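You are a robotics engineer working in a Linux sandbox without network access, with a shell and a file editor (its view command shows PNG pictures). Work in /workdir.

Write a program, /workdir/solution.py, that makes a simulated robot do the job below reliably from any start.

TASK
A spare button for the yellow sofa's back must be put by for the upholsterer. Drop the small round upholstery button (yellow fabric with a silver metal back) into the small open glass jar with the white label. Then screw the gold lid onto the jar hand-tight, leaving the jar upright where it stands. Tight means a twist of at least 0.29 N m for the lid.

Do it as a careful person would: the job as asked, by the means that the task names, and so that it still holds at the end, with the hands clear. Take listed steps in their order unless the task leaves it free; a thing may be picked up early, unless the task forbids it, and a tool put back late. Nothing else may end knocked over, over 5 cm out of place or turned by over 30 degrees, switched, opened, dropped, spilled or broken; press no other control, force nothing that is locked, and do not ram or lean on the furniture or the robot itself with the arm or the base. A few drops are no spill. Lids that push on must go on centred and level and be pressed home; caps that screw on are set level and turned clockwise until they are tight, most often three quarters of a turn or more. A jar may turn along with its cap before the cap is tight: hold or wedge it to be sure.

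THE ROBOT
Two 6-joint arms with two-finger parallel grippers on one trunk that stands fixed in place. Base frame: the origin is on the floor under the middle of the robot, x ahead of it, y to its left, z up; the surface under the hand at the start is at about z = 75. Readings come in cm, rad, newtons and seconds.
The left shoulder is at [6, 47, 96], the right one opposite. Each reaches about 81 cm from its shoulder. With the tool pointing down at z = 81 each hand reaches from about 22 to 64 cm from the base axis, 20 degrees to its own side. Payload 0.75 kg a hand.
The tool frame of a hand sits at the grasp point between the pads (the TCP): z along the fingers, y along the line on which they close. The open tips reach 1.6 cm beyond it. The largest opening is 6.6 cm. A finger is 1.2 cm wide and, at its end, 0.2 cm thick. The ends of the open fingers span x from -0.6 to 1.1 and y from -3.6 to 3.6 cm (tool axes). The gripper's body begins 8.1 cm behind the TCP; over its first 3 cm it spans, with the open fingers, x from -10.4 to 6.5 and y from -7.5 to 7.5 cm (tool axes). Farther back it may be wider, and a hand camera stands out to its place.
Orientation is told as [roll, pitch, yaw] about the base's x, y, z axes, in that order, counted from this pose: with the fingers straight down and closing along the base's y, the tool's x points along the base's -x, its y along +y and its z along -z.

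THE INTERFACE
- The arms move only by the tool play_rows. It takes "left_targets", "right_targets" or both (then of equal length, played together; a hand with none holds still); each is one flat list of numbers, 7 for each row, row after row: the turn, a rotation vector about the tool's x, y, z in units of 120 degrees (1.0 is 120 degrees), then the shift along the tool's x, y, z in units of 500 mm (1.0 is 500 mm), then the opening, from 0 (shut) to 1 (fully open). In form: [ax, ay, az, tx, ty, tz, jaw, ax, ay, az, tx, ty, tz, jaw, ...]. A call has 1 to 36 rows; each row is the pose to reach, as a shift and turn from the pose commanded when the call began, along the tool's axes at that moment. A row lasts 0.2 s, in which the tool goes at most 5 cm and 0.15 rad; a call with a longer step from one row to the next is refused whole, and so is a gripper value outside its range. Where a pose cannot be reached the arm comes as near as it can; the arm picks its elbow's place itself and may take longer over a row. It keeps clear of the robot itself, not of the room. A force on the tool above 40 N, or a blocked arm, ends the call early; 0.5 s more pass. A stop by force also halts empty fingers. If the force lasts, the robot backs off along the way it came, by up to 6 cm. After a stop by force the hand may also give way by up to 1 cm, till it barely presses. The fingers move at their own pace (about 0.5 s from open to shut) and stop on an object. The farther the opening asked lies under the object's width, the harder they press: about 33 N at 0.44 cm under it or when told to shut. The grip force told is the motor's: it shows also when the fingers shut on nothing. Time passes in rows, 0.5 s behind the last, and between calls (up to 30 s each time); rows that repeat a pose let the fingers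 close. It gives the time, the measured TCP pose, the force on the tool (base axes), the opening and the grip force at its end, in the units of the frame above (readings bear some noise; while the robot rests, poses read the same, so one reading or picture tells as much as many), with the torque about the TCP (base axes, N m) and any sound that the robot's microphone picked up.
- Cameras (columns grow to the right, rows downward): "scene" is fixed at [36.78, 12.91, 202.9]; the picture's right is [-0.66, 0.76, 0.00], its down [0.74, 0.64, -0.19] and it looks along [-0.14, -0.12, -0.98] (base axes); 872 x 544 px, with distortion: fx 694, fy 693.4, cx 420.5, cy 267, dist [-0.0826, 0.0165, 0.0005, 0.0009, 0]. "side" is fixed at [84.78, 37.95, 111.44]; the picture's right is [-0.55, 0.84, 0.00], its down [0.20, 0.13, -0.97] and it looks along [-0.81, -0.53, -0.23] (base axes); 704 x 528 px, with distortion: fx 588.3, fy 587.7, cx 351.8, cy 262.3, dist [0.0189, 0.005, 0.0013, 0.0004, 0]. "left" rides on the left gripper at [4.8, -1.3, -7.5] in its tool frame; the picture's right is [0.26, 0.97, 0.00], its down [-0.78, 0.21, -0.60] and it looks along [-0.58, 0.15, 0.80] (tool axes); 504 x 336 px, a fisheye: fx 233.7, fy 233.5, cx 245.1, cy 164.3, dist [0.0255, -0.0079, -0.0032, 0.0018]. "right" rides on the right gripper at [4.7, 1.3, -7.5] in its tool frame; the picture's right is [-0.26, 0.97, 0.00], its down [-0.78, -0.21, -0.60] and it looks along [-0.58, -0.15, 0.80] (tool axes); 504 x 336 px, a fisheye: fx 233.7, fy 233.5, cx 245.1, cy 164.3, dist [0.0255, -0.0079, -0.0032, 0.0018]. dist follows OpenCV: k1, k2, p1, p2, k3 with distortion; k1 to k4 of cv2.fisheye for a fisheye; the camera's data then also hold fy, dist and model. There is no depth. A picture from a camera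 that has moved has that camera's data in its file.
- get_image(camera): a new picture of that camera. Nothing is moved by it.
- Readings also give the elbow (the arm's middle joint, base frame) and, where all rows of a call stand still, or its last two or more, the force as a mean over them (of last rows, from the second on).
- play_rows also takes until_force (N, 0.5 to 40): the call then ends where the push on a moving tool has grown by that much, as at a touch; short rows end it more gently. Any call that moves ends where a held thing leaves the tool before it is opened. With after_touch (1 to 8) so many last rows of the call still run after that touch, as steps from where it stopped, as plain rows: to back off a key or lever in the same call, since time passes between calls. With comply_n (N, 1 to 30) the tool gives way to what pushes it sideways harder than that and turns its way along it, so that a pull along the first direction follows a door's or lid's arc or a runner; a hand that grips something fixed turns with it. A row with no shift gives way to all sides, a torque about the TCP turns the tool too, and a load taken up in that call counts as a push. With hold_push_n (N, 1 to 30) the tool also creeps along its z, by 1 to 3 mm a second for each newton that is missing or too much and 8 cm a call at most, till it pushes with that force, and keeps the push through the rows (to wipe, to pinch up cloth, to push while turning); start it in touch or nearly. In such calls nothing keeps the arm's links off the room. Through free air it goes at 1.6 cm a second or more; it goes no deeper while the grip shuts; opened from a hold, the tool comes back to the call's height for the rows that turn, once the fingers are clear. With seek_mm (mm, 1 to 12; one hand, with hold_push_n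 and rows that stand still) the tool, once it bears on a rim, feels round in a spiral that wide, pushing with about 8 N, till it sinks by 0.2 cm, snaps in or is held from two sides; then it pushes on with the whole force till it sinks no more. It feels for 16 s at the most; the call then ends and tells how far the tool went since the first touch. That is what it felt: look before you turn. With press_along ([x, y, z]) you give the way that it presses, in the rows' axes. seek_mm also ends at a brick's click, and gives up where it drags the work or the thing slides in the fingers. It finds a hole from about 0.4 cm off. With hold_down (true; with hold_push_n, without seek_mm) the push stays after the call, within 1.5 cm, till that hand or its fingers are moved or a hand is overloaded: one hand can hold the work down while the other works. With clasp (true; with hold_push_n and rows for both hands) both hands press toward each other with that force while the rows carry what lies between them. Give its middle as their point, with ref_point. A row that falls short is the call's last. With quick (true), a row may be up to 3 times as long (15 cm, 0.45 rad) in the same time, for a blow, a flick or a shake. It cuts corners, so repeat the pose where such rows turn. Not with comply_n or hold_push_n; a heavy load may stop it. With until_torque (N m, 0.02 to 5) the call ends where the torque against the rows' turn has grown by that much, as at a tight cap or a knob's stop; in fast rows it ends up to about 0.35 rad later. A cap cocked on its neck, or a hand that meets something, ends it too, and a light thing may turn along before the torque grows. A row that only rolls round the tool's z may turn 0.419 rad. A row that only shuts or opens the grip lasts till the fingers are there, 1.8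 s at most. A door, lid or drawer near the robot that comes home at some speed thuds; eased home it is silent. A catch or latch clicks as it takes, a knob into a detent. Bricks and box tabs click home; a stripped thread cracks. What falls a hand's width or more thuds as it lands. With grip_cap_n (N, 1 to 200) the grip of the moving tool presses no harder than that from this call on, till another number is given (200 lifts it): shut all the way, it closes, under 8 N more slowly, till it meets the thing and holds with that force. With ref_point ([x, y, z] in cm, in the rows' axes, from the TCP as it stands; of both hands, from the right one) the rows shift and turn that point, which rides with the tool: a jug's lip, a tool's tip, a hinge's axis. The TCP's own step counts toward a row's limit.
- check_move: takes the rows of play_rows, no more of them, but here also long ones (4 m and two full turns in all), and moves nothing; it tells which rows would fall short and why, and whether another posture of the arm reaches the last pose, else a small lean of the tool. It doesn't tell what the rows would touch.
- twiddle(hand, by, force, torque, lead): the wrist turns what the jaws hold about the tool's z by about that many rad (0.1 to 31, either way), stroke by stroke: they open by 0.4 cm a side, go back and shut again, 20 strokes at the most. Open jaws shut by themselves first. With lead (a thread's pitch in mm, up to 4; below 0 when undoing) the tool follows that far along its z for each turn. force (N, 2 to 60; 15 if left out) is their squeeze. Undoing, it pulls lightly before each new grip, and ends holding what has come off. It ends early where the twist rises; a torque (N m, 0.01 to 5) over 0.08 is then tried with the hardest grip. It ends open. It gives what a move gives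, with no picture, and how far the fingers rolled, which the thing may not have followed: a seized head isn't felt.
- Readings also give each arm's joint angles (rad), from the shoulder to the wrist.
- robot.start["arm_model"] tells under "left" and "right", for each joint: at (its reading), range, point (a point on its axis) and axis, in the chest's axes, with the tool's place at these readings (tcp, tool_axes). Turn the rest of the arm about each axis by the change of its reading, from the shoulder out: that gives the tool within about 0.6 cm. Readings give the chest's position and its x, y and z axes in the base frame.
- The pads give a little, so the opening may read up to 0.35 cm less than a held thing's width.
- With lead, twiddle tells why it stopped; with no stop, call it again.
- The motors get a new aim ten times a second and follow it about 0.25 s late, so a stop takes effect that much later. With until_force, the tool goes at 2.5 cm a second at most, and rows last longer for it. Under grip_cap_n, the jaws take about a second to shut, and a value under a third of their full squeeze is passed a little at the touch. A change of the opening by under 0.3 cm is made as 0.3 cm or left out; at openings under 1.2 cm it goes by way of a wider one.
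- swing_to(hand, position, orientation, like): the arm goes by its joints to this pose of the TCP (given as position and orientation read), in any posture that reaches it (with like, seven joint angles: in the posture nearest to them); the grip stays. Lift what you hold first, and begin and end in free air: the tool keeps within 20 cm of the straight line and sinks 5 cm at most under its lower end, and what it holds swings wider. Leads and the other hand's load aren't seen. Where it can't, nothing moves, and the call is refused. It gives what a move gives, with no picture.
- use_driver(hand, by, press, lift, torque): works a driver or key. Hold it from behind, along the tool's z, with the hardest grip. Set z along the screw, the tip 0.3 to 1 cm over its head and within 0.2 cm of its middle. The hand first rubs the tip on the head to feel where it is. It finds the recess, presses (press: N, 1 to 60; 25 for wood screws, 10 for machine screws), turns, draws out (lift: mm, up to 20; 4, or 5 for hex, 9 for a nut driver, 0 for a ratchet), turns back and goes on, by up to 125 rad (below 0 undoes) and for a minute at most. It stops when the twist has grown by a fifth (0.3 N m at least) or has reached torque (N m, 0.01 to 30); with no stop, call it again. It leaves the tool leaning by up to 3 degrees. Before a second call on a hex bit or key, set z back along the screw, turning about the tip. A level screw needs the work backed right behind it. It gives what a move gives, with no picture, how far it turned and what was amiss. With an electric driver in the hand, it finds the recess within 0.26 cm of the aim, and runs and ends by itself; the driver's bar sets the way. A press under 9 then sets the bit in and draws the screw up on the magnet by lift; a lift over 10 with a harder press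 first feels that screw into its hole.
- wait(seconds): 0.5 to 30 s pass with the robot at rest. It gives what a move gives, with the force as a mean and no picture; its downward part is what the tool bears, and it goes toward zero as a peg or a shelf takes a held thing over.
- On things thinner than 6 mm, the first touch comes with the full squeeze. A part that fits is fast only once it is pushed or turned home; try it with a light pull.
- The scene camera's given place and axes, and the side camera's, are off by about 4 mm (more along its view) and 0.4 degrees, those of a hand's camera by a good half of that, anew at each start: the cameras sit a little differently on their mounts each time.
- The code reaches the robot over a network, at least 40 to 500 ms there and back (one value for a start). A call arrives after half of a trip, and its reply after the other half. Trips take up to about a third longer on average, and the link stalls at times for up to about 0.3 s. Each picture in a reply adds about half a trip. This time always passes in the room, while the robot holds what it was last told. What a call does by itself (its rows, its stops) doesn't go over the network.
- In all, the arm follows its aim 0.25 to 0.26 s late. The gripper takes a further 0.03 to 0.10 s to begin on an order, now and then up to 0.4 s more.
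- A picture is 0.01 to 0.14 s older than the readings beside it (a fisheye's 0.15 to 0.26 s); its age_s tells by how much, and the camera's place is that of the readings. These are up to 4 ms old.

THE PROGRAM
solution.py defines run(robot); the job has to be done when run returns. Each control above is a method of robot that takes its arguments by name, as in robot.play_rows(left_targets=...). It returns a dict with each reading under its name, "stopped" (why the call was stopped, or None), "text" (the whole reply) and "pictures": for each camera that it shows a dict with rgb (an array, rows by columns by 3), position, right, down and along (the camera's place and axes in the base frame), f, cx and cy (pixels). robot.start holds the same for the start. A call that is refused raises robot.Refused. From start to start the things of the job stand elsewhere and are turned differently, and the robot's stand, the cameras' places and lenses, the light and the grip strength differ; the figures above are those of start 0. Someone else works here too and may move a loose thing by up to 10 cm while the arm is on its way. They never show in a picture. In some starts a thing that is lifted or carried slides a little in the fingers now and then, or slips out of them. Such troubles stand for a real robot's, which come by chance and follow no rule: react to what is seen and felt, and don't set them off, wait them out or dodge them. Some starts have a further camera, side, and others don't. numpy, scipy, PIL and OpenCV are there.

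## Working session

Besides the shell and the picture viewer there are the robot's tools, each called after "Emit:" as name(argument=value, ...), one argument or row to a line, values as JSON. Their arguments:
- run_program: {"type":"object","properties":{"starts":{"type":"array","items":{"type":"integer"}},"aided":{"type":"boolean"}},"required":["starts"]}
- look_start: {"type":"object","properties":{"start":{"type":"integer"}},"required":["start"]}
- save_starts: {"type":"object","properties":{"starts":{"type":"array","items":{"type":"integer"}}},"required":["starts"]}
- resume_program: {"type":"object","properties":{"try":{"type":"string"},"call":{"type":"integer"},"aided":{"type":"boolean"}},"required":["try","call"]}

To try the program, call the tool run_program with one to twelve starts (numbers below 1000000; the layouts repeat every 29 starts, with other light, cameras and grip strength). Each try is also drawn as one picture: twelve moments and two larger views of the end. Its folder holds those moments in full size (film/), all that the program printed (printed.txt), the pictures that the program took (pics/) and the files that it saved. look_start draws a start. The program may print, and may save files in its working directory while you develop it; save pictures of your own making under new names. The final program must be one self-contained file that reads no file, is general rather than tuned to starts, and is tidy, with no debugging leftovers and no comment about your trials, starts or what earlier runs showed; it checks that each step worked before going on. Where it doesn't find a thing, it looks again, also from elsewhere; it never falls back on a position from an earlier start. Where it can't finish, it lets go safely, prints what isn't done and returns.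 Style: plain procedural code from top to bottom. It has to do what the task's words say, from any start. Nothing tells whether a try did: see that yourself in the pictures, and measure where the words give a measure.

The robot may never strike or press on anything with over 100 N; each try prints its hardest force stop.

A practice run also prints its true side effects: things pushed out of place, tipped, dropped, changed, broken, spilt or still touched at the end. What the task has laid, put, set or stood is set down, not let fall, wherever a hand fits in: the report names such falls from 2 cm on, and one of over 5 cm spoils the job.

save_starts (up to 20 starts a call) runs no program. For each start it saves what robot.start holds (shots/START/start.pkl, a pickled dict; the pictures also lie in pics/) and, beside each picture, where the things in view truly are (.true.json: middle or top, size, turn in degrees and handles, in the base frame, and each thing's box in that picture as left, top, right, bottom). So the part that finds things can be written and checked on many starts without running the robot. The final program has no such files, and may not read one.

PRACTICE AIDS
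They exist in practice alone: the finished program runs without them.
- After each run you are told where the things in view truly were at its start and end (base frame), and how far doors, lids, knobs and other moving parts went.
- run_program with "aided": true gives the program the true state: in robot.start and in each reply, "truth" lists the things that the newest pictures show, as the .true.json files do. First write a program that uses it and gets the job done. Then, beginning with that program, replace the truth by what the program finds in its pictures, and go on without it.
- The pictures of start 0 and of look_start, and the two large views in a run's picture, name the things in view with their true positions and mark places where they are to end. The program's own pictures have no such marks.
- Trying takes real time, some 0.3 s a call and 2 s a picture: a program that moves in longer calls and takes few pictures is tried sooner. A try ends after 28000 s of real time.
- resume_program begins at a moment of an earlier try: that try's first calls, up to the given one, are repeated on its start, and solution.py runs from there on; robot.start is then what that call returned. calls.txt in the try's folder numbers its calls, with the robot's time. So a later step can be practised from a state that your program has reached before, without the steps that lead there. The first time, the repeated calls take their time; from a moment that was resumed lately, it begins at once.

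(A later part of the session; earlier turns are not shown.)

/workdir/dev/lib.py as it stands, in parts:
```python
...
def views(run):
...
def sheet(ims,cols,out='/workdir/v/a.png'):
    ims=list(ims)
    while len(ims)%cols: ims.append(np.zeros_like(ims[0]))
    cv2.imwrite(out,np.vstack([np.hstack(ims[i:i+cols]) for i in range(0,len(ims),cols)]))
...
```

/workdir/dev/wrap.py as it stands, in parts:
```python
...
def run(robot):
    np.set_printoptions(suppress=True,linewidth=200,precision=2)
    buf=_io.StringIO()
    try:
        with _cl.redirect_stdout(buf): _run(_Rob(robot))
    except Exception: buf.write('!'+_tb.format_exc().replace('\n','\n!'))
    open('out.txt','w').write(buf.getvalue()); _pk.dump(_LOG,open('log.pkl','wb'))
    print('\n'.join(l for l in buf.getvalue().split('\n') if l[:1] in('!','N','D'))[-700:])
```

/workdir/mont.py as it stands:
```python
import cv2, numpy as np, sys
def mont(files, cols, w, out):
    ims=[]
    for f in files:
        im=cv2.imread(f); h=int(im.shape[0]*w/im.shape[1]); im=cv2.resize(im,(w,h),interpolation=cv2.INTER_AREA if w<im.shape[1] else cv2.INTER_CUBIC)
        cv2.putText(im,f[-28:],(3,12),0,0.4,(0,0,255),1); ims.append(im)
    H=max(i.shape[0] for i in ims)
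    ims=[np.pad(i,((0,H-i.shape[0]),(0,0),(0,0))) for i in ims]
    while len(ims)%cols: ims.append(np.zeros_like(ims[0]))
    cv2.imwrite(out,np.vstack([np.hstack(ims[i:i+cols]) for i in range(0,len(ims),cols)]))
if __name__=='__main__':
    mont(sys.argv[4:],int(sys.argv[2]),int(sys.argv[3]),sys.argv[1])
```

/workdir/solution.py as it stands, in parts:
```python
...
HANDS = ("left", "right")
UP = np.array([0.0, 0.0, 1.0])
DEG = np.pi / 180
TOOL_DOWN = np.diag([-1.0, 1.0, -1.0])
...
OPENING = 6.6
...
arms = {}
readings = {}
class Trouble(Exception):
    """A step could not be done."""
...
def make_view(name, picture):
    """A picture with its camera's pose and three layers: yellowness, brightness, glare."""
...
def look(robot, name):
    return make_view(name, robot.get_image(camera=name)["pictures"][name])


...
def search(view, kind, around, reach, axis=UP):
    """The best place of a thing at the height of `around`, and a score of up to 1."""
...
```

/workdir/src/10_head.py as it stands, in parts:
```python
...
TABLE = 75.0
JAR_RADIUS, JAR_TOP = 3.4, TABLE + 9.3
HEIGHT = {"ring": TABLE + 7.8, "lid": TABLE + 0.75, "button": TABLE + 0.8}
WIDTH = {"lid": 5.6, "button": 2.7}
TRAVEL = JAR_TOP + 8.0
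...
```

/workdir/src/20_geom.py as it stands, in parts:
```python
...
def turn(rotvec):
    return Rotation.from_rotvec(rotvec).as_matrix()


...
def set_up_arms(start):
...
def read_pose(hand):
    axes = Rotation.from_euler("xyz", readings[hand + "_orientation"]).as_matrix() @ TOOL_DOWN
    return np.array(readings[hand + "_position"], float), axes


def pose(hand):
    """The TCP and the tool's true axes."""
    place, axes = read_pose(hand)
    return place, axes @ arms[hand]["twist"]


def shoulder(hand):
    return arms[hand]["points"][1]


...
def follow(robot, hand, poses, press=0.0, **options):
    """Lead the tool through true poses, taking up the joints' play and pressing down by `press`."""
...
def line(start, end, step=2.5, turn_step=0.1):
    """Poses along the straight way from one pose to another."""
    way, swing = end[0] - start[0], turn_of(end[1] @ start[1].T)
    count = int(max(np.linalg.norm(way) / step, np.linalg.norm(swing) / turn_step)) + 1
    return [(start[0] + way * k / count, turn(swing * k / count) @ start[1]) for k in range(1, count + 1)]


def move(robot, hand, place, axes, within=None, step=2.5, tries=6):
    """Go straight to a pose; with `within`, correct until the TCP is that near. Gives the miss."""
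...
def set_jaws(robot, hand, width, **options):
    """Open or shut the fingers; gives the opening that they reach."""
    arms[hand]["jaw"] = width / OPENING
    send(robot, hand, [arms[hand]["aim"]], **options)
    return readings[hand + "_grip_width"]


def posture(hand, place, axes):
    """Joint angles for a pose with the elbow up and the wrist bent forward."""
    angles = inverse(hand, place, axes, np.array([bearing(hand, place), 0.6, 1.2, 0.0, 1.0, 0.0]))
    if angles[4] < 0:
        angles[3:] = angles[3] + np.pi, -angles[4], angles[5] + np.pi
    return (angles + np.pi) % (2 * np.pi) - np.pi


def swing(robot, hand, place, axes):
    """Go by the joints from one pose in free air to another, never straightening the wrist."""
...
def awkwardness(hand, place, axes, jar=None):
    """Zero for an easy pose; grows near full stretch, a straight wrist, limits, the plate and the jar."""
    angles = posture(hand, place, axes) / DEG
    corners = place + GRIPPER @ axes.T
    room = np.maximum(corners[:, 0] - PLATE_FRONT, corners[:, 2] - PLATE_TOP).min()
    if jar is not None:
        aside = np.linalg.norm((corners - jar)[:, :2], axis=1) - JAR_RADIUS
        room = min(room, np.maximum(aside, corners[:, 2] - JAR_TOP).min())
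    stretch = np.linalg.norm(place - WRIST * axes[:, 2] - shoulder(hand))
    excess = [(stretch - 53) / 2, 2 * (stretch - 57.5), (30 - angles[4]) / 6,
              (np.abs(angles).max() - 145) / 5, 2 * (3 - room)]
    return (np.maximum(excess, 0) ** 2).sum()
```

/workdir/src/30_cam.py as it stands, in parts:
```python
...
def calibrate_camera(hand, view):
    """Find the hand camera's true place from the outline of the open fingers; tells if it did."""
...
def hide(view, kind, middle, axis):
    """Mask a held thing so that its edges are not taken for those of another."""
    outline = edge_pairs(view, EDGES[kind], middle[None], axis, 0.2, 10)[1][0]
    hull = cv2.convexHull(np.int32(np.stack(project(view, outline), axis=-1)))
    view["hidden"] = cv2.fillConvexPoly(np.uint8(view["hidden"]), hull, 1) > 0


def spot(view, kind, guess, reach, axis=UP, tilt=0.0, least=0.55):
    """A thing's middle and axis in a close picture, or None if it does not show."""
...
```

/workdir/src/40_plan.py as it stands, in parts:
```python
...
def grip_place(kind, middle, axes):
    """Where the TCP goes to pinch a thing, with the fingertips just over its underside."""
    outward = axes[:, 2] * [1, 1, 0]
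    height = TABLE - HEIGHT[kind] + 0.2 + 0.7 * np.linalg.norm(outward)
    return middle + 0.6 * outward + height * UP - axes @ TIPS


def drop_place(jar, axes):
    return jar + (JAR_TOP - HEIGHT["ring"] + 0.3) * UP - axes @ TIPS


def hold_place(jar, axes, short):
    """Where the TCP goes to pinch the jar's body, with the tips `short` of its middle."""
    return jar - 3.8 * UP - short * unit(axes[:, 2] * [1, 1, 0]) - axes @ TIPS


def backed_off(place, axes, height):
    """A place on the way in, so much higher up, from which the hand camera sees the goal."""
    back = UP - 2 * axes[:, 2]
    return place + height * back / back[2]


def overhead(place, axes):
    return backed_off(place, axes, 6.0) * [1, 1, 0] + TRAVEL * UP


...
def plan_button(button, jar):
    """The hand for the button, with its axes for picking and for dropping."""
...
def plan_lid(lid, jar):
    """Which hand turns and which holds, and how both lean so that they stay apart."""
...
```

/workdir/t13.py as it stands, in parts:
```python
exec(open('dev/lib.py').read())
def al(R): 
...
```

```bash
cd /workdir && python3 - <<'E'
p='/workdir/src/20_geom.py'; s=open(p).read()
s=s.replace('''    angles = posture(hand, place, axes) / DEG
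    corners''','''    stretch = np.linalg.norm(place - WRIST * axes[:, 2] - shoulder(hand))
    if stretch > 60:
        return 10 * stretch
    angles = posture(hand, place, axes) / DEG
    corners''').replace('''    stretch = np.linalg.norm(place - WRIST * axes[:, 2] - shoulder(hand))
    excess''','''    excess''')
open(p,'w').write(s)
E
cat > src/50_task.py <<'E'
# ------------------------------------------------------------------- steps

def level(hand, middle, axis):
    """Correct a hand's twist so that the axis that it saw stands upright; gives the middle anew."""
    tcp, tool = read_pose(hand)
    rot = turn(np.cross(axis, UP))
    arms[hand]["twist"] = tool.T @ rot @ tool @ arms[hand]["twist"]
    return tcp + rot @ (middle - tcp)


def home_in(robot, hand, kind, middle, axes, stops):
    """Come nearer stop by stop, looking at each until the thing stays where it was seen."""
    for offset, steady in stops:
        for _ in range(4):
            move(robot, hand, middle + offset, axes, within=steady / 2, tries=3)
            found = spot(look(robot, hand), kind, middle, 3.5, tilt=0.05)
            if not found or np.linalg.norm(found[0] - middle) > 4:
                raise Trouble(f"the {kind} is not where it was seen")
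            before, middle = middle, found[0] if kind == "button" else level(hand, *found)
            if np.linalg.norm(middle - before) < steady:
                break
        else:
            raise Trouble(f"the {kind} does not stay in one place")
    return middle


def withdraw(robot, hand):
    """Back out the way in and rise over everything."""
    place, axes = pose(hand)
    if place[2] < TRAVEL - 2:
        back = backed_off(place, axes, min(6.0, TRAVEL - place[2])), axes
        follow(robot, hand, line((place, axes), back, 1.5) + line(back, (back[0] * [1, 1, 0] + TRAVEL * UP, axes)))


def park(robot, hand):
    withdraw(robot, hand)
    swing(robot, hand, np.array(PARK[hand]), TOOL_DOWN)


def holds(hand, kind):
    return abs(readings[hand + "_grip_width"] - WIDTH[kind]) < 0.45 and arms[hand]["jaw"] == 0


def pick_up(robot, hand, kind, middle, axes):
    """Pinch a thing that lies on the table and lift it."""
    offset = grip_place(kind, np.zeros(3), axes)
    swing(robot, hand, overhead(middle + offset, axes), axes)
    stops = [(backed_off(offset, axes, height), steady) for height, steady in ((6.0, 1.5), (3.0, 0.25))]
    middle = home_in(robot, hand, kind, middle, axes, stops)
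    move(robot, hand, middle + offset + 1.8 * UP, axes, within=0.15, step=1.0)
    move(robot, hand, middle + offset + 0.15 * UP, axes, step=0.5)
    move(robot, hand, middle + offset, axes, within=0.12, tries=3)
    found = spot(look(robot, hand), kind, middle, 1.0)
    if not found or np.linalg.norm(found[0] - middle) > 0.7:
        raise Trouble(f"the {kind} is not between the fingers")
    set_jaws(robot, hand, 0.0)
    place, axes = pose(hand)
    move(robot, hand, place + 2.0 * UP, axes, step=1.0)
    if not holds(hand, kind):
        raise Trouble(f"the fingers missed the {kind}")
    withdraw(robot, hand)


def drop_button(robot, button, jar):
    hand, pick, drop = plan_button(button, jar)
    pick_up(robot, hand, "button", button, pick)
    offset = drop_place(np.zeros(3), drop)
    swing(robot, hand, overhead(jar + offset, drop), drop)
    jar = home_in(robot, hand, "ring", jar, drop, [(backed_off(offset, drop, 5.0), 1.5), (offset + 1.5 * UP, 0.3)])
    tcp, tool = pose(hand)
    found = spot(look(robot, hand), "button", tcp - grip_place("button", np.zeros(3), tool), 1.0)
    move(robot, hand, jar + offset, drop, within=0.15, step=0.5)
    set_jaws(robot, hand, readings[hand + "_grip_width"] + 0.8)
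    look(robot, hand)
    move(robot, hand, jar + offset + 3 * UP, drop)
    set_jaws(robot, hand, OPENING)
    look(robot, hand)
    withdraw(robot, hand)
    look(robot, hand)
    park(robot, hand)
    look(robot, "scene")


def hold_jar(robot, hand, jar, axes):
    offset = hold_place(np.zeros(3), axes, 5.5)
    swing(robot, hand, overhead(jar + hold_place(np.zeros(3), axes, 1.5), axes), axes)
    jar = home_in(robot, hand, "ring", jar, axes, [(backed_off(offset, axes, 2) + 5 * UP, 1.0), (offset + 4 * UP, 0.3)])
    move(robot, hand, hold_place(jar, axes, 3.5), axes, within=0.12)
    look(robot, hand)
    short = 1.9
    for _ in range(3):
        move(robot, hand, hold_place(jar, axes, short), axes, within=0.1, step=0.5, tries=4)
        width = set_jaws(robot, hand, 0.0)
        print('!hold', short, width)  #dev
        if width > 6.15:
            break
        set_jaws(robot, hand, OPENING)
        short -= 0.35
    look(robot, hand)


def turned(middle, start, angle):
    """Poses of a turn about the vertical through a point."""
    turns = turn(np.outer(np.linspace(0, angle, int(abs(angle) / 0.09) + 2)[1:], UP))
    return [(middle + rot @ (start[0] - middle), rot @ start[1]) for rot in turns]


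def close_jar(robot, lid, jar):
    turner, holder, pick, first, hold = plan_lid(lid, jar)
    hold_jar(robot, holder, jar, hold)
    pick_up(robot, turner, "lid", lid, pick)
    offset = grip_place("lid", np.zeros(3), first)
    swing(robot, turner, (jar + offset) * [1, 1, 0] + TRAVEL * UP, first)
    for height in (6.0, 4.5, 3.5):
        move(robot, turner, jar + offset + height * UP, first, within=0.15)
        view = look(robot, turner)
        tcp, tool = pose(turner)
        lid, axis = spot(view, "lid", tcp - offset, 1.0, tilt=0.05)
        offset = tcp - lid
        hide(view, "lid", lid, axis)
        jar = spot(view, "ring", jar, 3.0, least=0.25)[0]
    move(robot, turner, jar + offset + 2.7 * UP, first, within=0.08)
    follow(robot, turner, line(pose(turner), (jar + offset + 1.4 * UP, first), 0.2))
    look(robot, turner)
    follow(robot, turner, [pose(turner)] * 2, press=8)
    look(robot, turner)
    look(robot, holder)
    for stroke in range(9):
        start = pose(turner)
        stopped = follow(robot, turner, turned(start[0] - offset, start, -STROKE), press=8, until_torque=0.6)
        follow(robot, turner, [pose(turner)], press=0.1)
        look(robot, turner)
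        print('!s%d' % stroke, 'rel %.0f' % ((_TRUTH['lid']['yaw'] - _TRUTH['button jar']['yaw']) % 360), 'jar', _TRUTH['button jar']['yaw'], _TRUTH['lid']['centre'][2], readings[holder + '_grip_width'], bool(stopped))  #dev
        set_jaws(robot, turner, OPENING)
        place, axes = pose(turner)
        move(robot, turner, place + 2.2 * UP, axes, step=1.0)
        follow(robot, turner, line(pose(turner), (start[0] + 2.2 * UP, first)))
        move(robot, turner, start[0] + 2.0 * UP, first, within=0.2)
        look(robot, turner)
        move(robot, turner, start[0], first, within=0.12, step=0.7, tries=3)
        set_jaws(robot, turner, 0.0)
    set_jaws(robot, turner, OPENING)
    park(robot, turner)
    look(robot, holder)
    set_jaws(robot, holder, OPENING)
    park(robot, holder)
    look(robot, "scene")


def run(robot):
    set_up_arms(robot.start)
    for hand in HANDS:
        calibrate_camera(hand, make_view(hand, robot.start["pictures"][hand]))
    for hand in HANDS:
        park(robot, hand)
    view = look(robot, "scene")
    at = {kind: search(view, kind, np.array([40.0, 0.0, HEIGHT[kind]]), (20, 40))[0] for kind in HEIGHT}
    for _ in range(3):
        try:
            drop_button(robot, at["button"], at["ring"])
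            break
        except Trouble as trouble:
            print("!", trouble)
            for hand in HANDS:
                park(robot, hand)
            view = look(robot, "scene")
            at = {kind: search(view, kind, np.array([40.0, 0.0, HEIGHT[kind]]), (20, 40))[0] for kind in HEIGHT}
    close_jar(robot, at["lid"], at["ring"])
E
cat > mk.sh <<'E'
#!/bin/sh
# dev build; "./mk.sh final" strips the dev lines and the wrapper
cd /workdir
if [ "$1" = final ]; then cat src/*.py | grep -v '#dev$' > solution.py; else cat src/*.py $1 dev/wrap.py > solution.py; fi
python3 -m py_compile solution.py && wc -l solution.py
E
chmod +x mk.sh; ./mk.sh
```

```text
710 solution.py
```

Emit:
run_program(
  starts=[0,4],
  aided=true,
)

```text
start 0: the program ran to its end; ended at 92 s after 44 calls; force stops 0; side effects: button is still touched; picture: runs/008_start0/film.png
truly, at the start (base frame, cm): upholstery button middle [34.4, 15.3, 75.8], turned -17.0 degrees; button jar middle [36.0, 1.7, 79.6], turned -120.0 degrees; lid middle [35.0, -17.0, 75.7], turned -90.0 degrees; spare sofa leg middle [60.0, -11.0, 87.9], turned -86.0 degrees; spare corner block middle [60.0, -11.0, 76.9], turned -86.0 degrees; fabric swatch middle [59.6, 7.9, 75.1], its own corners [[53.4, 14.8, 75.2], [52.8, 1.8, 75.1], [65.7, 1.1, 75.1], [66.3, 14.1, 75.1]], 100% lying open
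truly, at the end (base frame, cm): upholstery button middle [40.8, 7.5, 87.0], turned -111.0 degrees; button jar middle [36.0, 1.7, 79.6], turned -120.0 degrees; fabric swatch middle [59.6, 7.9, 75.1], its own corners [[53.4, 14.8, 75.2], [52.8, 1.8, 75.1], [65.7, 1.1, 75.1], [66.3, 14.1, 75.1]], 100% lying open; spare sofa leg middle [60.0, -11.0, 87.9], turned -86.0 degrees; fabric swatch middle [59.6, 23.9, 75.1], its own corners [[52.9, 30.3, 75.1], [53.3, 17.4, 75.1], [66.2, 17.6, 75.1], [65.8, 30.5, 75.1]], 100% lying open; lid middle [35.0, -17.0, 75.7], turned -90.0 degrees; spare corner block middle [60.0, -11.0, 76.9], turned -86.0 degrees; scrubbing brush middle [74.0, 25.3, 79.2], turned -94.0 degrees; fabric swatch middle [59.6, 39.9, 75.1], its own corners [[53.6, 47.0, 75.1], [52.6, 34.1, 75.1], [65.5, 32.9, 75.1], [66.5, 45.8, 75.2]], 100% lying open; armrest cover middle [63.0, -38.4, 76.5], its own corners [[50.6, -22.7, 76.5], [50.7, -52.1, 76.5], [73.4, -53.1, 76.9], [73.4, -23.9, 76.6]], 100% lying open; pressing board middle [62.8, -38.0, 75.7], turned -90.0 degrees
7, in run
!    with _cl.redirect_stdout(buf): _run(_Rob(robot))
!                                   ~~~~^^^^^^^^^^^^^
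!  File "solution.py", line 680, in run
!    close_jar(robot, at["lid"], at["ring"])
!    ~~~~~~~~~^^^^^^^^^^^^^^^^^^^^^^^^^^^^^^
!  File "solution.py", line 622, in close_jar
!    hold_jar(robot, holder, jar, hold)
!    ~~~~~~~~^^^^^^^^^^^^^^^^^^^^^^^^^^
!  File "solution.py", line 599, in hold_jar
!    jar = home_in(robot, hand, "ring", jar, axes, [(backed_off(offset, axes, 2) + 5 * UP, 1.0), (offset + 4 * UP, 0.3)])
!  File "solution.py", line 530, in home_in
!    raise Trouble(f"the {kind} is not where it was seen")
!<run_path>.Trouble: the ring is not where it was seen
!

start 4: the program ran to its end; ended at 69 s after 41 calls; force stops 0; side effects: button is still touched; picture: runs/008_start4/film.png
truly, at the start (base frame, cm): upholstery button middle [43.8, 10.3, 75.8], turned 86.0 degrees; button jar middle [39.2, -4.8, 79.6], turned 99.0 degrees; lid middle [30.0, -12.0, 75.7], turned -90.0 degrees; spare sofa leg middle [55.0, -6.0, 87.9], turned -86.0 degrees; fabric swatch middle [54.6, 12.9, 75.1], its own corners [[48.4, 19.7, 75.2], [47.8, 6.8, 75.1], [60.7, 6.1, 75.1], [61.3, 19.1, 75.1]], 100% lying open
truly, at the end (base frame, cm): upholstery button middle [41.2, 1.0, 83.3], turned -27.0 degrees; button jar middle [39.2, -4.8, 79.6], turned 99.0 degrees; spare sofa leg middle [55.0, -6.0, 87.9], turned -86.0 degrees; spare corner block middle [55.0, -6.0, 76.9], turned -86.0 degrees; lid middle [30.0, -12.0, 75.7], turned -90.0 degrees; fabric swatch middle [54.6, 12.9, 75.1], its own corners [[48.4, 19.7, 75.2], [47.8, 6.8, 75.1], [60.7, 6.1, 75.1], [61.3, 19.1, 75.1]], 100% lying open; fabric swatch middle [54.6, 28.9, 75.1], its own corners [[47.9, 35.3, 75.1], [48.3, 22.4, 75.1], [61.2, 22.6, 75.1], [60.8, 35.5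, 75.1]], 100% lying open; pressing board middle [57.8, -33.0, 75.7], turned -90.0 degrees; armrest cover middle [58.0, -33.4, 76.5], its own corners [[45.6, -17.7, 76.5], [45.7, -47.1, 76.5], [68.4, -48.1, 76.9], [68.4, -18.9, 76.6]], 100% lying open; scrubbing brush middle [69.0, 30.3, 79.2], turned -94.0 degrees; dial middle [80.0, 18.0, 79.8], turned to 0.0 degrees (shut 0.0, open 355.0); kitchen timer middle [80.0, 18.0, 76.7], turned -90.0 degrees
truly, parts that move: dial turns from 0 (shut) to 355 (open) degrees: 0 at the start, 0 to 0 on the way, 0 at the end; sticky lint roll turns from 0 (shut) to 360 (open) degrees: -0 at the start, -0 to -0 on the way, -0 at the end
7, in run
!    with _cl.redirect_stdout(buf): _run(_Rob(robot))
!                                   ~~~~^^^^^^^^^^^^^
!  File "solution.py", line 680, in run
!    close_jar(robot, at["lid"], at["ring"])
!    ~~~~~~~~~^^^^^^^^^^^^^^^^^^^^^^^^^^^^^^
!  File "solution.py", line 622, in close_jar
!    hold_jar(robot, holder, jar, hold)
!    ~~~~~~~~^^^^^^^^^^^^^^^^^^^^^^^^^^
!  File "solution.py", line 599, in hold_jar
!    jar = home_in(robot, hand, "ring", jar, axes, [(backed_off(offset, axes, 2) + 5 * UP, 1.0), (offset + 4 * UP, 0.3)])
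!  File "solution.py", line 530, in home_in
!    raise Trouble(f"the {kind} is not where it was seen")
!<run_path>.Trouble: the ring is not where it was seen
!
```

```bash
cd /workdir && cat > show.py <<'E'
import re,sys
# compact view of out.txt: show.py run first last [flags]
run=sys.argv[1]; a=int(sys.argv[2]) if len(sys.argv)>2 else 0; b=int(sys.argv[3]) if len(sys.argv)>3 else 9999; fl=sys.argv[4] if len(sys.argv)>4 else ''
n=0; last={}; out=[]
for l in open(f'/workdir/runs/{run}/out.txt').read().split('\n'):
    m=re.match(r'  #(\d+)',l)
    if m: n=int(m[1])
    def f(m):
        same=last.get(m[1])==m[0]; last[m[1]]=m[0]; return '' if same else m[0]
    l=re.sub(r' ([ujl])\[[^]]*\]y\S*',f,l)
    if 'T' not in fl: l=re.sub(r' T\[\S+ \S+ (\S+)\]',r' T\1',l)
    l=re.sub(r'F\[(\S+) (\S+) (\S+)\]',lambda m:'F%.0f,%.0f,%.0f'%tuple(map(float,m.groups())),l)
    l=re.sub(r' t\d+ ',' ',l); l=re.sub(r'\s+',' ',l).replace('[ ','[').replace(' ]',']').replace('.0t','t').strip()
    l=re.sub(r' w6\.(6|59|58|57) g[01]','',l); l=re.sub(r'\(the readings are from.*?measured one','',l)
    if not a<=n<=b: continue
    if l.startswith('lag'):
        if 'l' in fl: out[-1]+=' '+l
        elif 'm' in fl: out[-1]+=' m'+l.split('miss ')[1]
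    elif l.startswith('spot') and 'pic' in out[-1][:12]: out[-1]+=l[4:]
    elif not l.startswith('! ') or 'the' in l: out.append(l)
print('\n'.join(o[:330] for o in out))
E
python3 - <<'E'
p='/workdir/dev/wrap.py'; s=open(p).read()
s=s.replace("""buf.write('!'+_tb.format_exc().replace('\\n','\\n!'))""","""buf.write(_tb.format_exc()+'!EXC '+_tb.format_exc().split('\\n')[-2])""")
open(p,'w').write(s)
E
python3 show.py 008_start4 0 38 l; python3 mont.py v/a.png 3 504 runs/008_start4/pics/0[0-9][1-9]_left.png;  ls runs/008_start4/pics/*.png
```

```text
mount left [-0.08 0.39 -0.28] 0.71136445
mount right [-0.09 -0.19 -0.19] 0.63709456
#1 l14 p[29.89 41.95 103.09] F12,-3,6 T0.0 u[43.8 10.3 75.8]y86t0 j[39.2 -4.8 79.6]y99t0 l[30.0 -12.0 75.7]y-90t0 lag [0.6 -0.76 0.36 -0.81 -0.48 0.55] miss [-0.11 -0.05 0.09]
#2 r10 p[30.02 -41.84 103.05] F12,4,6 T0.0 lag [0.11 -1.03 0.51 -0.49 -0.31 0.43] miss [0.02 0.16 0.05]
#3 pic scene
#4 l15 p[41.6 10.23 91.92] F-10,12,0 T0.13 lag [0.1 0.6 -0.47 -0.71 -0.44 0.24] miss [-0.35 -0.23 -0.38]
#5 l4 p[41.95 10.18 83.06] F2,-3,6 T0.15 lag [-0.13 0.58 0.74 -0.7 -0.61 0.61] miss [0. -0.28 -0.05]
#6 pic left button [43.83 10.51 75.35] d [0.08 0.51 -0.45] tilt [-2.78 0.79] sc 0.91 seen 0.99
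#7 l2 p[42.55 11.01 79.04] F-1,0,5 T0.19 lag [-0.35 0.49 0.24 -0.23 -0.64 -0.25] miss [-0.35 0.26 -0.63]
#8 l1 p[42.8 10.96 79.05] F-2,4,-6 T-0.03 lag [-0.12 -1.46 -0.34 -0.53 0.06 0.22] miss [-0.1 0.21 -0.62]
#9 l1 p[43.0 10.89 79.36] F-1,2,-9 T-0.11 lag [-0.03 -1.85 -0.39 -0. 0.3 -0.49] miss [0.1 0.14 -0.31]
#10 pic left button [43.95 10.43 75.52] d [0.12 -0.09 0.17] tilt [-4.86 1.71] sc 0.54 seen 0.99
#11 l2 p[43.9 10.35 79.05] F-10,10,4 T0.09 lag [-0.24 0.59 -0.54 -0.21 -0.15 -0.16] miss [0.01 -0.09 0.41]
#12 l1 p[44.02 10.48 78.68] F-11,12,5 T-0.11 lag [-0. 0.6 -0.43 -1.04 0.39 0.89] miss [0.13 0.04 0.04]
#13 l4 p[43.95 10.47 77.14] F1,0,5 T0.16 lag [0.03 0.73 0.3 -1.13 -0.44 1.01] miss [0.06 0.03 0.15]
#14 l1 p[43.91 10.42 76.79] F0,1,6 T0.17 lag [-0.04 0.61 0.39 -0.63 -0.51 0.4] miss [0.02 -0.02 -0.05]
#15 pic left button [43.72 10.45 75.61] d [-0.23 0.03 0.08] tilt [0. 0.] sc 0.62 seen 0.87
#16 l1 p[43.73 10.17 76.77] F-1,-1,7 T0.18 w1.87 g33 u[43.7 10.1 76.1]y85t25
#17 l3 p[43.58 10.32 78.21] F4,-2,-10 T-0.15 w1.86 g33 u[43.6 10.3 77.6]y85t25 lag [0.01 -1.73 0.07 -0.88 0.06 0.66] miss [-0.15 0.15 -0.56]
! the fingers missed the button
#18 l9 p[41.89 10.8 92.43] F-1,1,-9 T-0.11 w1.86 g33 u[41.8 10.8 91.8]y85t25 lag [-0.01 -1.69 -0.11 -0.35 -0.35 0.02] miss [0.03 0.04 0.13]
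#19 l15 p[29.83 42.22 103.34] F12,-3,4 T0.05 w1.86 g33 u[29.5 42.2 102.7]y108t35 lag [0.62 -0.56 0.09 -0.79 0.22 0.51] miss [-0.17 0.22 0.34]
#20 r1 p[29.96 -42.12 102.78] F-7,-3,-3 T0.01 u[29.5 42.2 102.7]y109t36 lag [0.49 0.85 -0.6 -0.64 0.47 0.54] miss [-0.04 -0.12 -0.22]
#21 pic scene
#22 l15 p[49.37 14.35 92.51] F-14,10,-0 T-0.14 w1.85 g33 u[49.5 14.3 92.0]y31t25 lag [0.33 0.8 -0.96 -0.56 -0.28 0.17] miss [-0.42 -0.12 0.21]
#23 l4 p[49.71 14.1 83.2] F4,-2,5 T-0.16 w1.85 g33 u[49.9 14.0 82.7]y31t25 lag [0.04 0.79 -0.21 -0.89 0.04 0.54] miss [-0.08 -0.37 0.09]
#24 pic left button [47.19 16.09 77.01] d [-3.31 3.34 1.21] tilt [-4.52 -0.53] sc 0.25 seen 0.13
! the button is not where it was seen
#25 l7 p[48.98 15.78 91.92] F-2,-0,-9 T0.13 w1.85 g34 u[49.2 15.7 91.4]y31t25 lag [-0.01 -1.51 -0.94 -0.88 0.3 0.4] miss [-0.03 -0.02 -0.38]
#26 l14 p[30.16 42.22 103.5] F11,-3,4 T-0.01 w1.85 g33 u[29.8 42.2 102.9]y109t36 lag [0.95 -0.66 0.02 -1.37 0.64 1.22] miss [0.16 0.22 0.5]
#27 r1 p[29.99 -41.99 102.96] F5,0,-8 T-0.01 u[29.8 42.3 102.9]y109t36 lag [0.46 -1.02 -0.68 -0.64 0.55 0.22] miss [-0.01 0.01 -0.04]
#28 pic scene
#29 l15 p[49.35 14.2 92.47] F-14,9,-0 T-0.13 w1.85 g33 u[49.5 14.2 92.0]y31t26 lag [0.26 0.68 -0.78 -0.78 -0.4 0.31] miss [-0.44 -0.27 0.17]
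#30 l4 p[49.69 14.03 83.2] F4,-2,5 T-0.13 w1.85 g33 u[49.9 14.0 82.7]y31t25 lag [-0.15 0.58 0.18 -0.73 -0.28 0.25] miss [-0.1 -0.44 0.09]
#31 pic left button [47.17 16.1 77.04] d [-3.33 3.35 1.24] tilt [-4.22 -1.45] sc 0.24 seen 0.15
! the button is not where it was seen
#32 l7 p[49.01 15.9 91.71] F-1,2,-9 T0.12 w1.85 g33 u[49.2 15.9 91.2]y32t26 lag [0.07 -1.83 -0.57 -1.15 -0.01 0.9] miss [0.01 0.18 -0.59]
#33 l14 p[30.0 42.36 103.4] F11,-3,3 T-0.06 w1.83 g33 u[29.7 42.3 102.8]y109t36 lag [0.78 -0.58 -0.13 -1.1 0.65 1.36] miss [0. 0.36 0.4]
#34 r1 p[30.06 -42.0 102.88] F1,-1,7 T0.02 u[29.6 42.4 102.8]y109t36 lag [0.54 0.62 -0. -0.67 0.15 0.61] miss [0.06 -0. -0.12]
#35 pic scene
#36 l22 p[41.32 3.0 92.66] F-14,10,3 T-0.37 w1.83 g33 u[41.5 2.5 92.5]y-28t46 lag [0.11 0.34 -0.15 0.27 -0.53 -0.49] miss [-0.53 -0.28 0.36]
#37 l3 p[41.93 2.85 87.36] F4,-2,4 T-0.31 w1.83 g33 u[42.2 2.3 87.2]y-27t45 lag [-0.33 0.22 1.06 0.31 -0.35 -0.7] miss [0.06 -0.5 0.32]
#38 l1 p[41.84 3.37 86.8] F12,-8,-5 T0.22 w1.83 g33 u[42.1 2.9 86.6]y-27t46 lag [-0.34 -1.38 0.71 0.05 0.2 -0.49] miss [-0.03 0.02 -0.24]
runs/008_start4/pics/000_left.png
runs/008_start4/pics/000_right.png
runs/008_start4/pics/000_scene.png
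runs/008_start4/pics/000_side.png
runs/008_start4/pics/004_scene.png
runs/008_start4/pics/008_left.png
runs/008_start4/pics/012_left.png
runs/008_start4/pics/018_left.png
runs/008_start4/pics/026_scene.png
runs/008_start4/pics/030_left.png
runs/008_start4/pics/035_scene.png
runs/008_start4/pics/039_left.png
runs/008_start4/pics/044_scene.png
runs/008_start4/pics/049_left.png
runs/008_start4/pics/051_left.png
```

View /workdir/v/a.png

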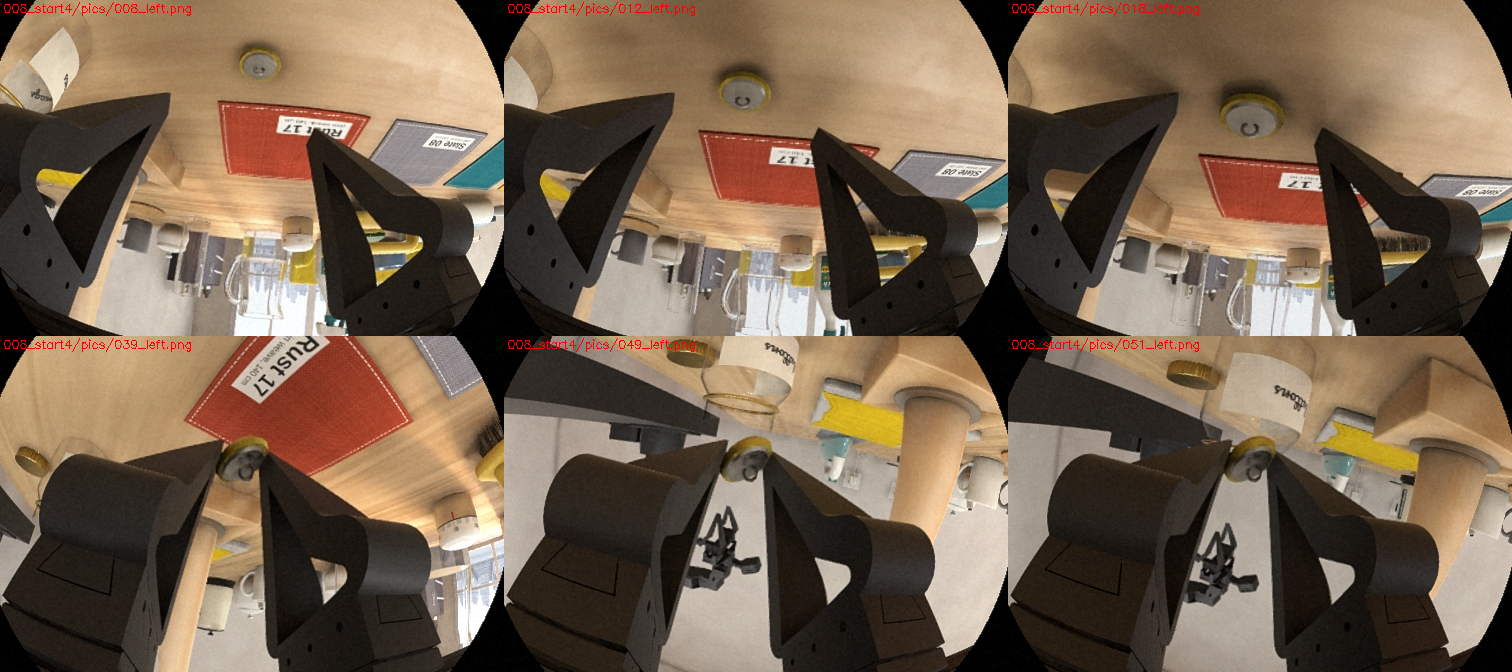

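```bash
cd /workdir && python3 show.py 008_start0 5 22 m; python3 - <<'E'
exec(open('dev/lib.py').read())
ims=[]
for r in('008_start0','008_start4'):
    V=views(r); I=[i for i in V if V[i]['name']=='left']; k=[V[i]['rd']['left_grip_width']<4 for i in I].index(True)
    for i in I[k-1:k+1]:
        im=V[i]['rgb'][70:170,160:335,::-1]; ims.append(cv2.resize((255*(im/255.)**.7).astype(np.uint8),None,fx=4,fy=4,interpolation=cv2.INTER_CUBIC))
    print(V[i]['T']['upholstery button'])
sheet(ims,2)
E
```

```text
#5 l4 p[34.0 15.19 83.07] F3,-2,6 T-0.16 u[33.5 13.8 75.8]y-15t0 m[-0.07 -0.24 0.04]
#6 pic left button [31.47 9.92 75.15] d [-2.53 -4.58 -0.65] tilt [2.57 1.95] sc 0.13 seen 0.87
! the button is not where it was seen
#7 l7 p[33.99 16.37 91.82] F-1,-1,-9 T0.12 u[30.9 9.3 75.8]y4t0 m[-0.1 0.12 -0.48]
#8 l17 p[30.03 42.02 103.27] F12,-3,3 T-0.02 m[0.03 0.02 0.27]
#9 r1 p[29.88 -42.16 102.84] F-8,-2,-4 T0.01 m[-0.12 -0.16 -0.16]
#10 pic scene
#11 l16 p[30.33 9.34 92.32] F-8,10,1 T-0.08 m[-0.13 -0.09 0.02]
#12 l4 p[30.4 9.02 83.33] F1,-3,6 T-0.11 m[-0.06 -0.41 0.3]
#13 pic left button [30.99 9.64 75.43] d [0.49 1.14 -0.37] tilt [1.38 3.3] sc 1.00 seen 1.00
#14 l2 p[31.19 10.12 79.74] F3,-2,5 T-0.12 m[0.22 0.08 0.08]
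#15 l1 p[30.95 10.23 79.43] F-9,12,3 T0.03 m[-0.02 0.19 -0.23]
#16 l1 p[31.07 10.1 79.57] F-2,3,-10 T0.11 m[0.1 0.06 -0.09]
#17 pic left button [31.05 9.53 75.42] d [0.07 -0.11 -0.01] tilt [1.12 4.06] sc 1.00 seen 1.00
#18 l2 p[30.97 9.27 78.54] F-7,10,4 T-0.19 m[-0.09 -0.13 0.09]
#19 l1 p[30.91 9.19 78.44] F-9,10,4 T-0.02 m[-0.15 -0.21 -0.01]
#20 l1 p[31.12 9.2 78.42] F8,-12,-5 T-0.05 m[0.06 -0.2 -0.03]
#21 l1 p[31.07 9.51 78.3] F6,-6,-9 T0.11 m[0.01 0.11 -0.15]
#22 l1 p[31.11 9.5 78.33] F9,-10,-7 T-0.07 m[0.05 0.1 -0.12]
{'name': 'upholstery button', 'centre': [53.6, 10.3, 83.2], 'size': [2.8, 2.8, 1.7], 'yaw': 28.0, 'tilt': 78, 'foot_top_z': [81.6, 84.9]}
{'name': 'upholstery button', 'centre': [49.9, 14.0, 82.6], 'size': [2.8, 2.8, 1.7], 'yaw': 31.0, 'tilt': 25, 'foot_top_z': [81.2, 84.1]}
```

View /workdir/v/a.png

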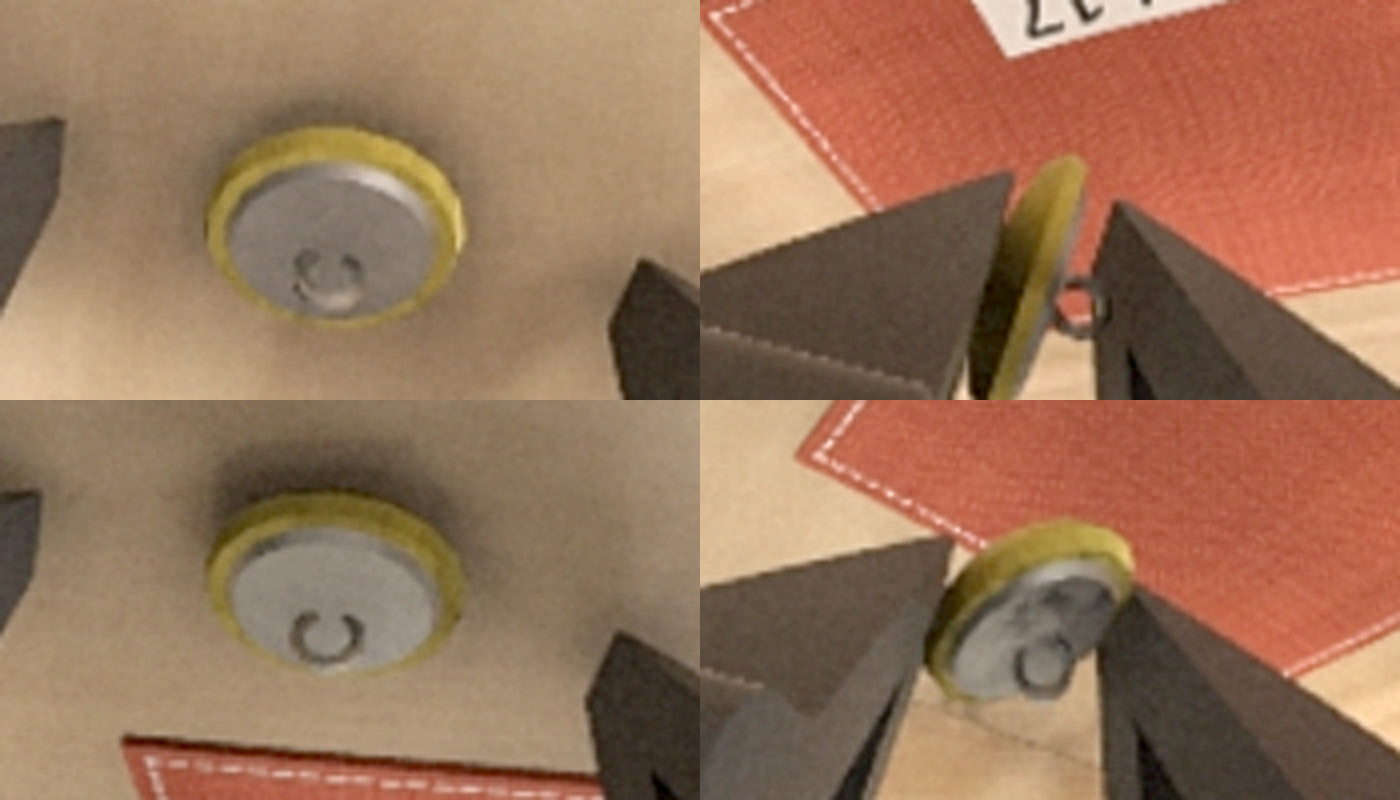

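```bash
cd /workdir && python3 - <<'E'
p='/workdir/src/10_head.py'; s=open(p).read()
s=s.replace('"button": TABLE + 0.8','"button": TABLE + 0.5').replace('WIDTH = {"lid": 5.6, "button": 2.7}','WIDTH = {"lid": (5.2, 6.0), "button": (0.5, 3.1)}\nSQUEEZE = {"lid": 200, "button": 7, "jar": 200}')
open(p,'w').write(s)
p='/workdir/src/40_plan.py'; s=open(p).read()
s=s.replace("TABLE - HEIGHT[kind] + 0.2 +","TABLE - HEIGHT[kind] + (0.2 if kind == \"lid\" else 0.1) +").replace("middle + 0.6 * outward","middle + (0.6 if kind == \"lid\" else 0.8) * outward")
open(p,'w').write(s)
p='/workdir/src/50_task.py'; s=open(p).read()
s=s.replace('''abs(readings[hand + "_grip_width"] - WIDTH[kind]) < 0.45 and''','''WIDTH[kind][0] < readings[hand + "_grip_width"] < WIDTH[kind][1] and''')
s=s.replace('''    set_jaws(robot, hand, 0.0)
    place, axes''','''    set_jaws(robot, hand, 0.0, grip_cap_n=SQUEEZE[kind])
    place, axes''')
s=s.replace('''width = set_jaws(robot, hand, 0.0)''','''width = set_jaws(robot, hand, 0.0, grip_cap_n=SQUEEZE["jar"])''')
s=s.replace('''axes, 5.5)''','''axes, 4.5)''').replace('''[(backed_off(offset, axes, 2) + 5 * UP, 1.0), (offset + 4 * UP, 0.3)]''','''[(offset + 8 * UP, 0.3)]''')
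s=s.replace('''    tcp, tool = pose(hand)
    found = spot(look(robot, hand), "button", tcp - grip_place("button", np.zeros(3), tool), 1.0)
''','')
open(p,'w').write(s)
E
./mk.sh
```

```text
709 solution.py
```

Emit:
run_program(
  starts=[4],
  aided=true,
)

```text
start 4: the program ran to its end; ended at 290 s after 230 calls; force stops 0; side effects: button jar was pushed out of place; picture: runs/009_start4/film.png
truly, at the start (base frame, cm): upholstery button middle [43.8, 10.3, 75.8], turned 86.0 degrees; button jar middle [39.2, -4.8, 79.6], turned 99.0 degrees; lid middle [30.0, -12.0, 75.7], turned -90.0 degrees; spare sofa leg middle [55.0, -6.0, 87.9], turned -86.0 degrees; fabric swatch middle [54.6, 12.9, 75.1], its own corners [[48.4, 19.7, 75.2], [47.8, 6.8, 75.1], [60.7, 6.1, 75.1], [61.3, 19.1, 75.1]], 100% lying open
truly, at the end (base frame, cm): upholstery button middle [42.3, -12.3, 76.2], turned 24.0 degrees; button jar middle [42.3, -13.3, 79.6], turned 84.0 degrees; lid middle [42.3, -13.3, 83.9], turned -34.0 degrees; fabric swatch middle [54.6, 44.9, 75.1], its own corners [[48.6, 52.0, 75.1], [47.6, 39.0, 75.1], [60.5, 37.9, 75.1], [61.5, 50.8, 75.2]], 100% lying open; armrest cover middle [58.0, -33.4, 76.5], its own corners [[45.6, -17.7, 76.5], [45.7, -47.1, 76.5], [68.4, -48.1, 76.9], [68.4, -18.9, 76.6]], 100% lying open; fabric swatch middle [54.6, 28.9, 75.1], its own corners [[47.9, 35.3, 75.1], [48.3, 22.4, 75.1], [61.2, 22.6, 75.1], [60.8, 35.5, 75.1]], 100% lying open; pressing board middle [57.8, -33.0, 75.7], turned -90.0 degrees; fabric swatch middle [54.6, 60.9, 75.1], its own corners [[47.8, 67.2, 75.1], [48.4, 54.3, 75.1], [61.3, 54.7, 75.1], [60.7, 67.6, 75.1]], 100% lying open
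truly, parts that move: dial turns from 0 (shut) to 355 (open) degrees: 0 at the start, 0 to 0 on the way, 0 at the end; iron heat dial turns from 0 (shut) to 270 (open) degrees: 0 at the start, 0 to 0 on the way, 0 at the end
!hold 1.9 6.06
!hold 1.5499999999999998 6.14
!hold 1.1999999999999997 6.31
!s0 rel 98 jar 101.0 84.2 6.23 False
!s1 rel 20 jar 101.0 84.1 6.19 False
!s2 rel 300 jar 101.0 84.1 6.16 False
!s3 rel 242 jar 84.0 84.0 0.0 True
!s4 rel 242 jar 78.0 83.9 0.0 False
!s5 rel 242 jar 79.0 83.9 0.0 False
!s6 rel 242 jar 81.0 83.9 0.0 False
!s7 rel 242 jar 82.0 83.9 0.0 False
!s8 rel 241 jar 83.0 83.9 0.0 False
```

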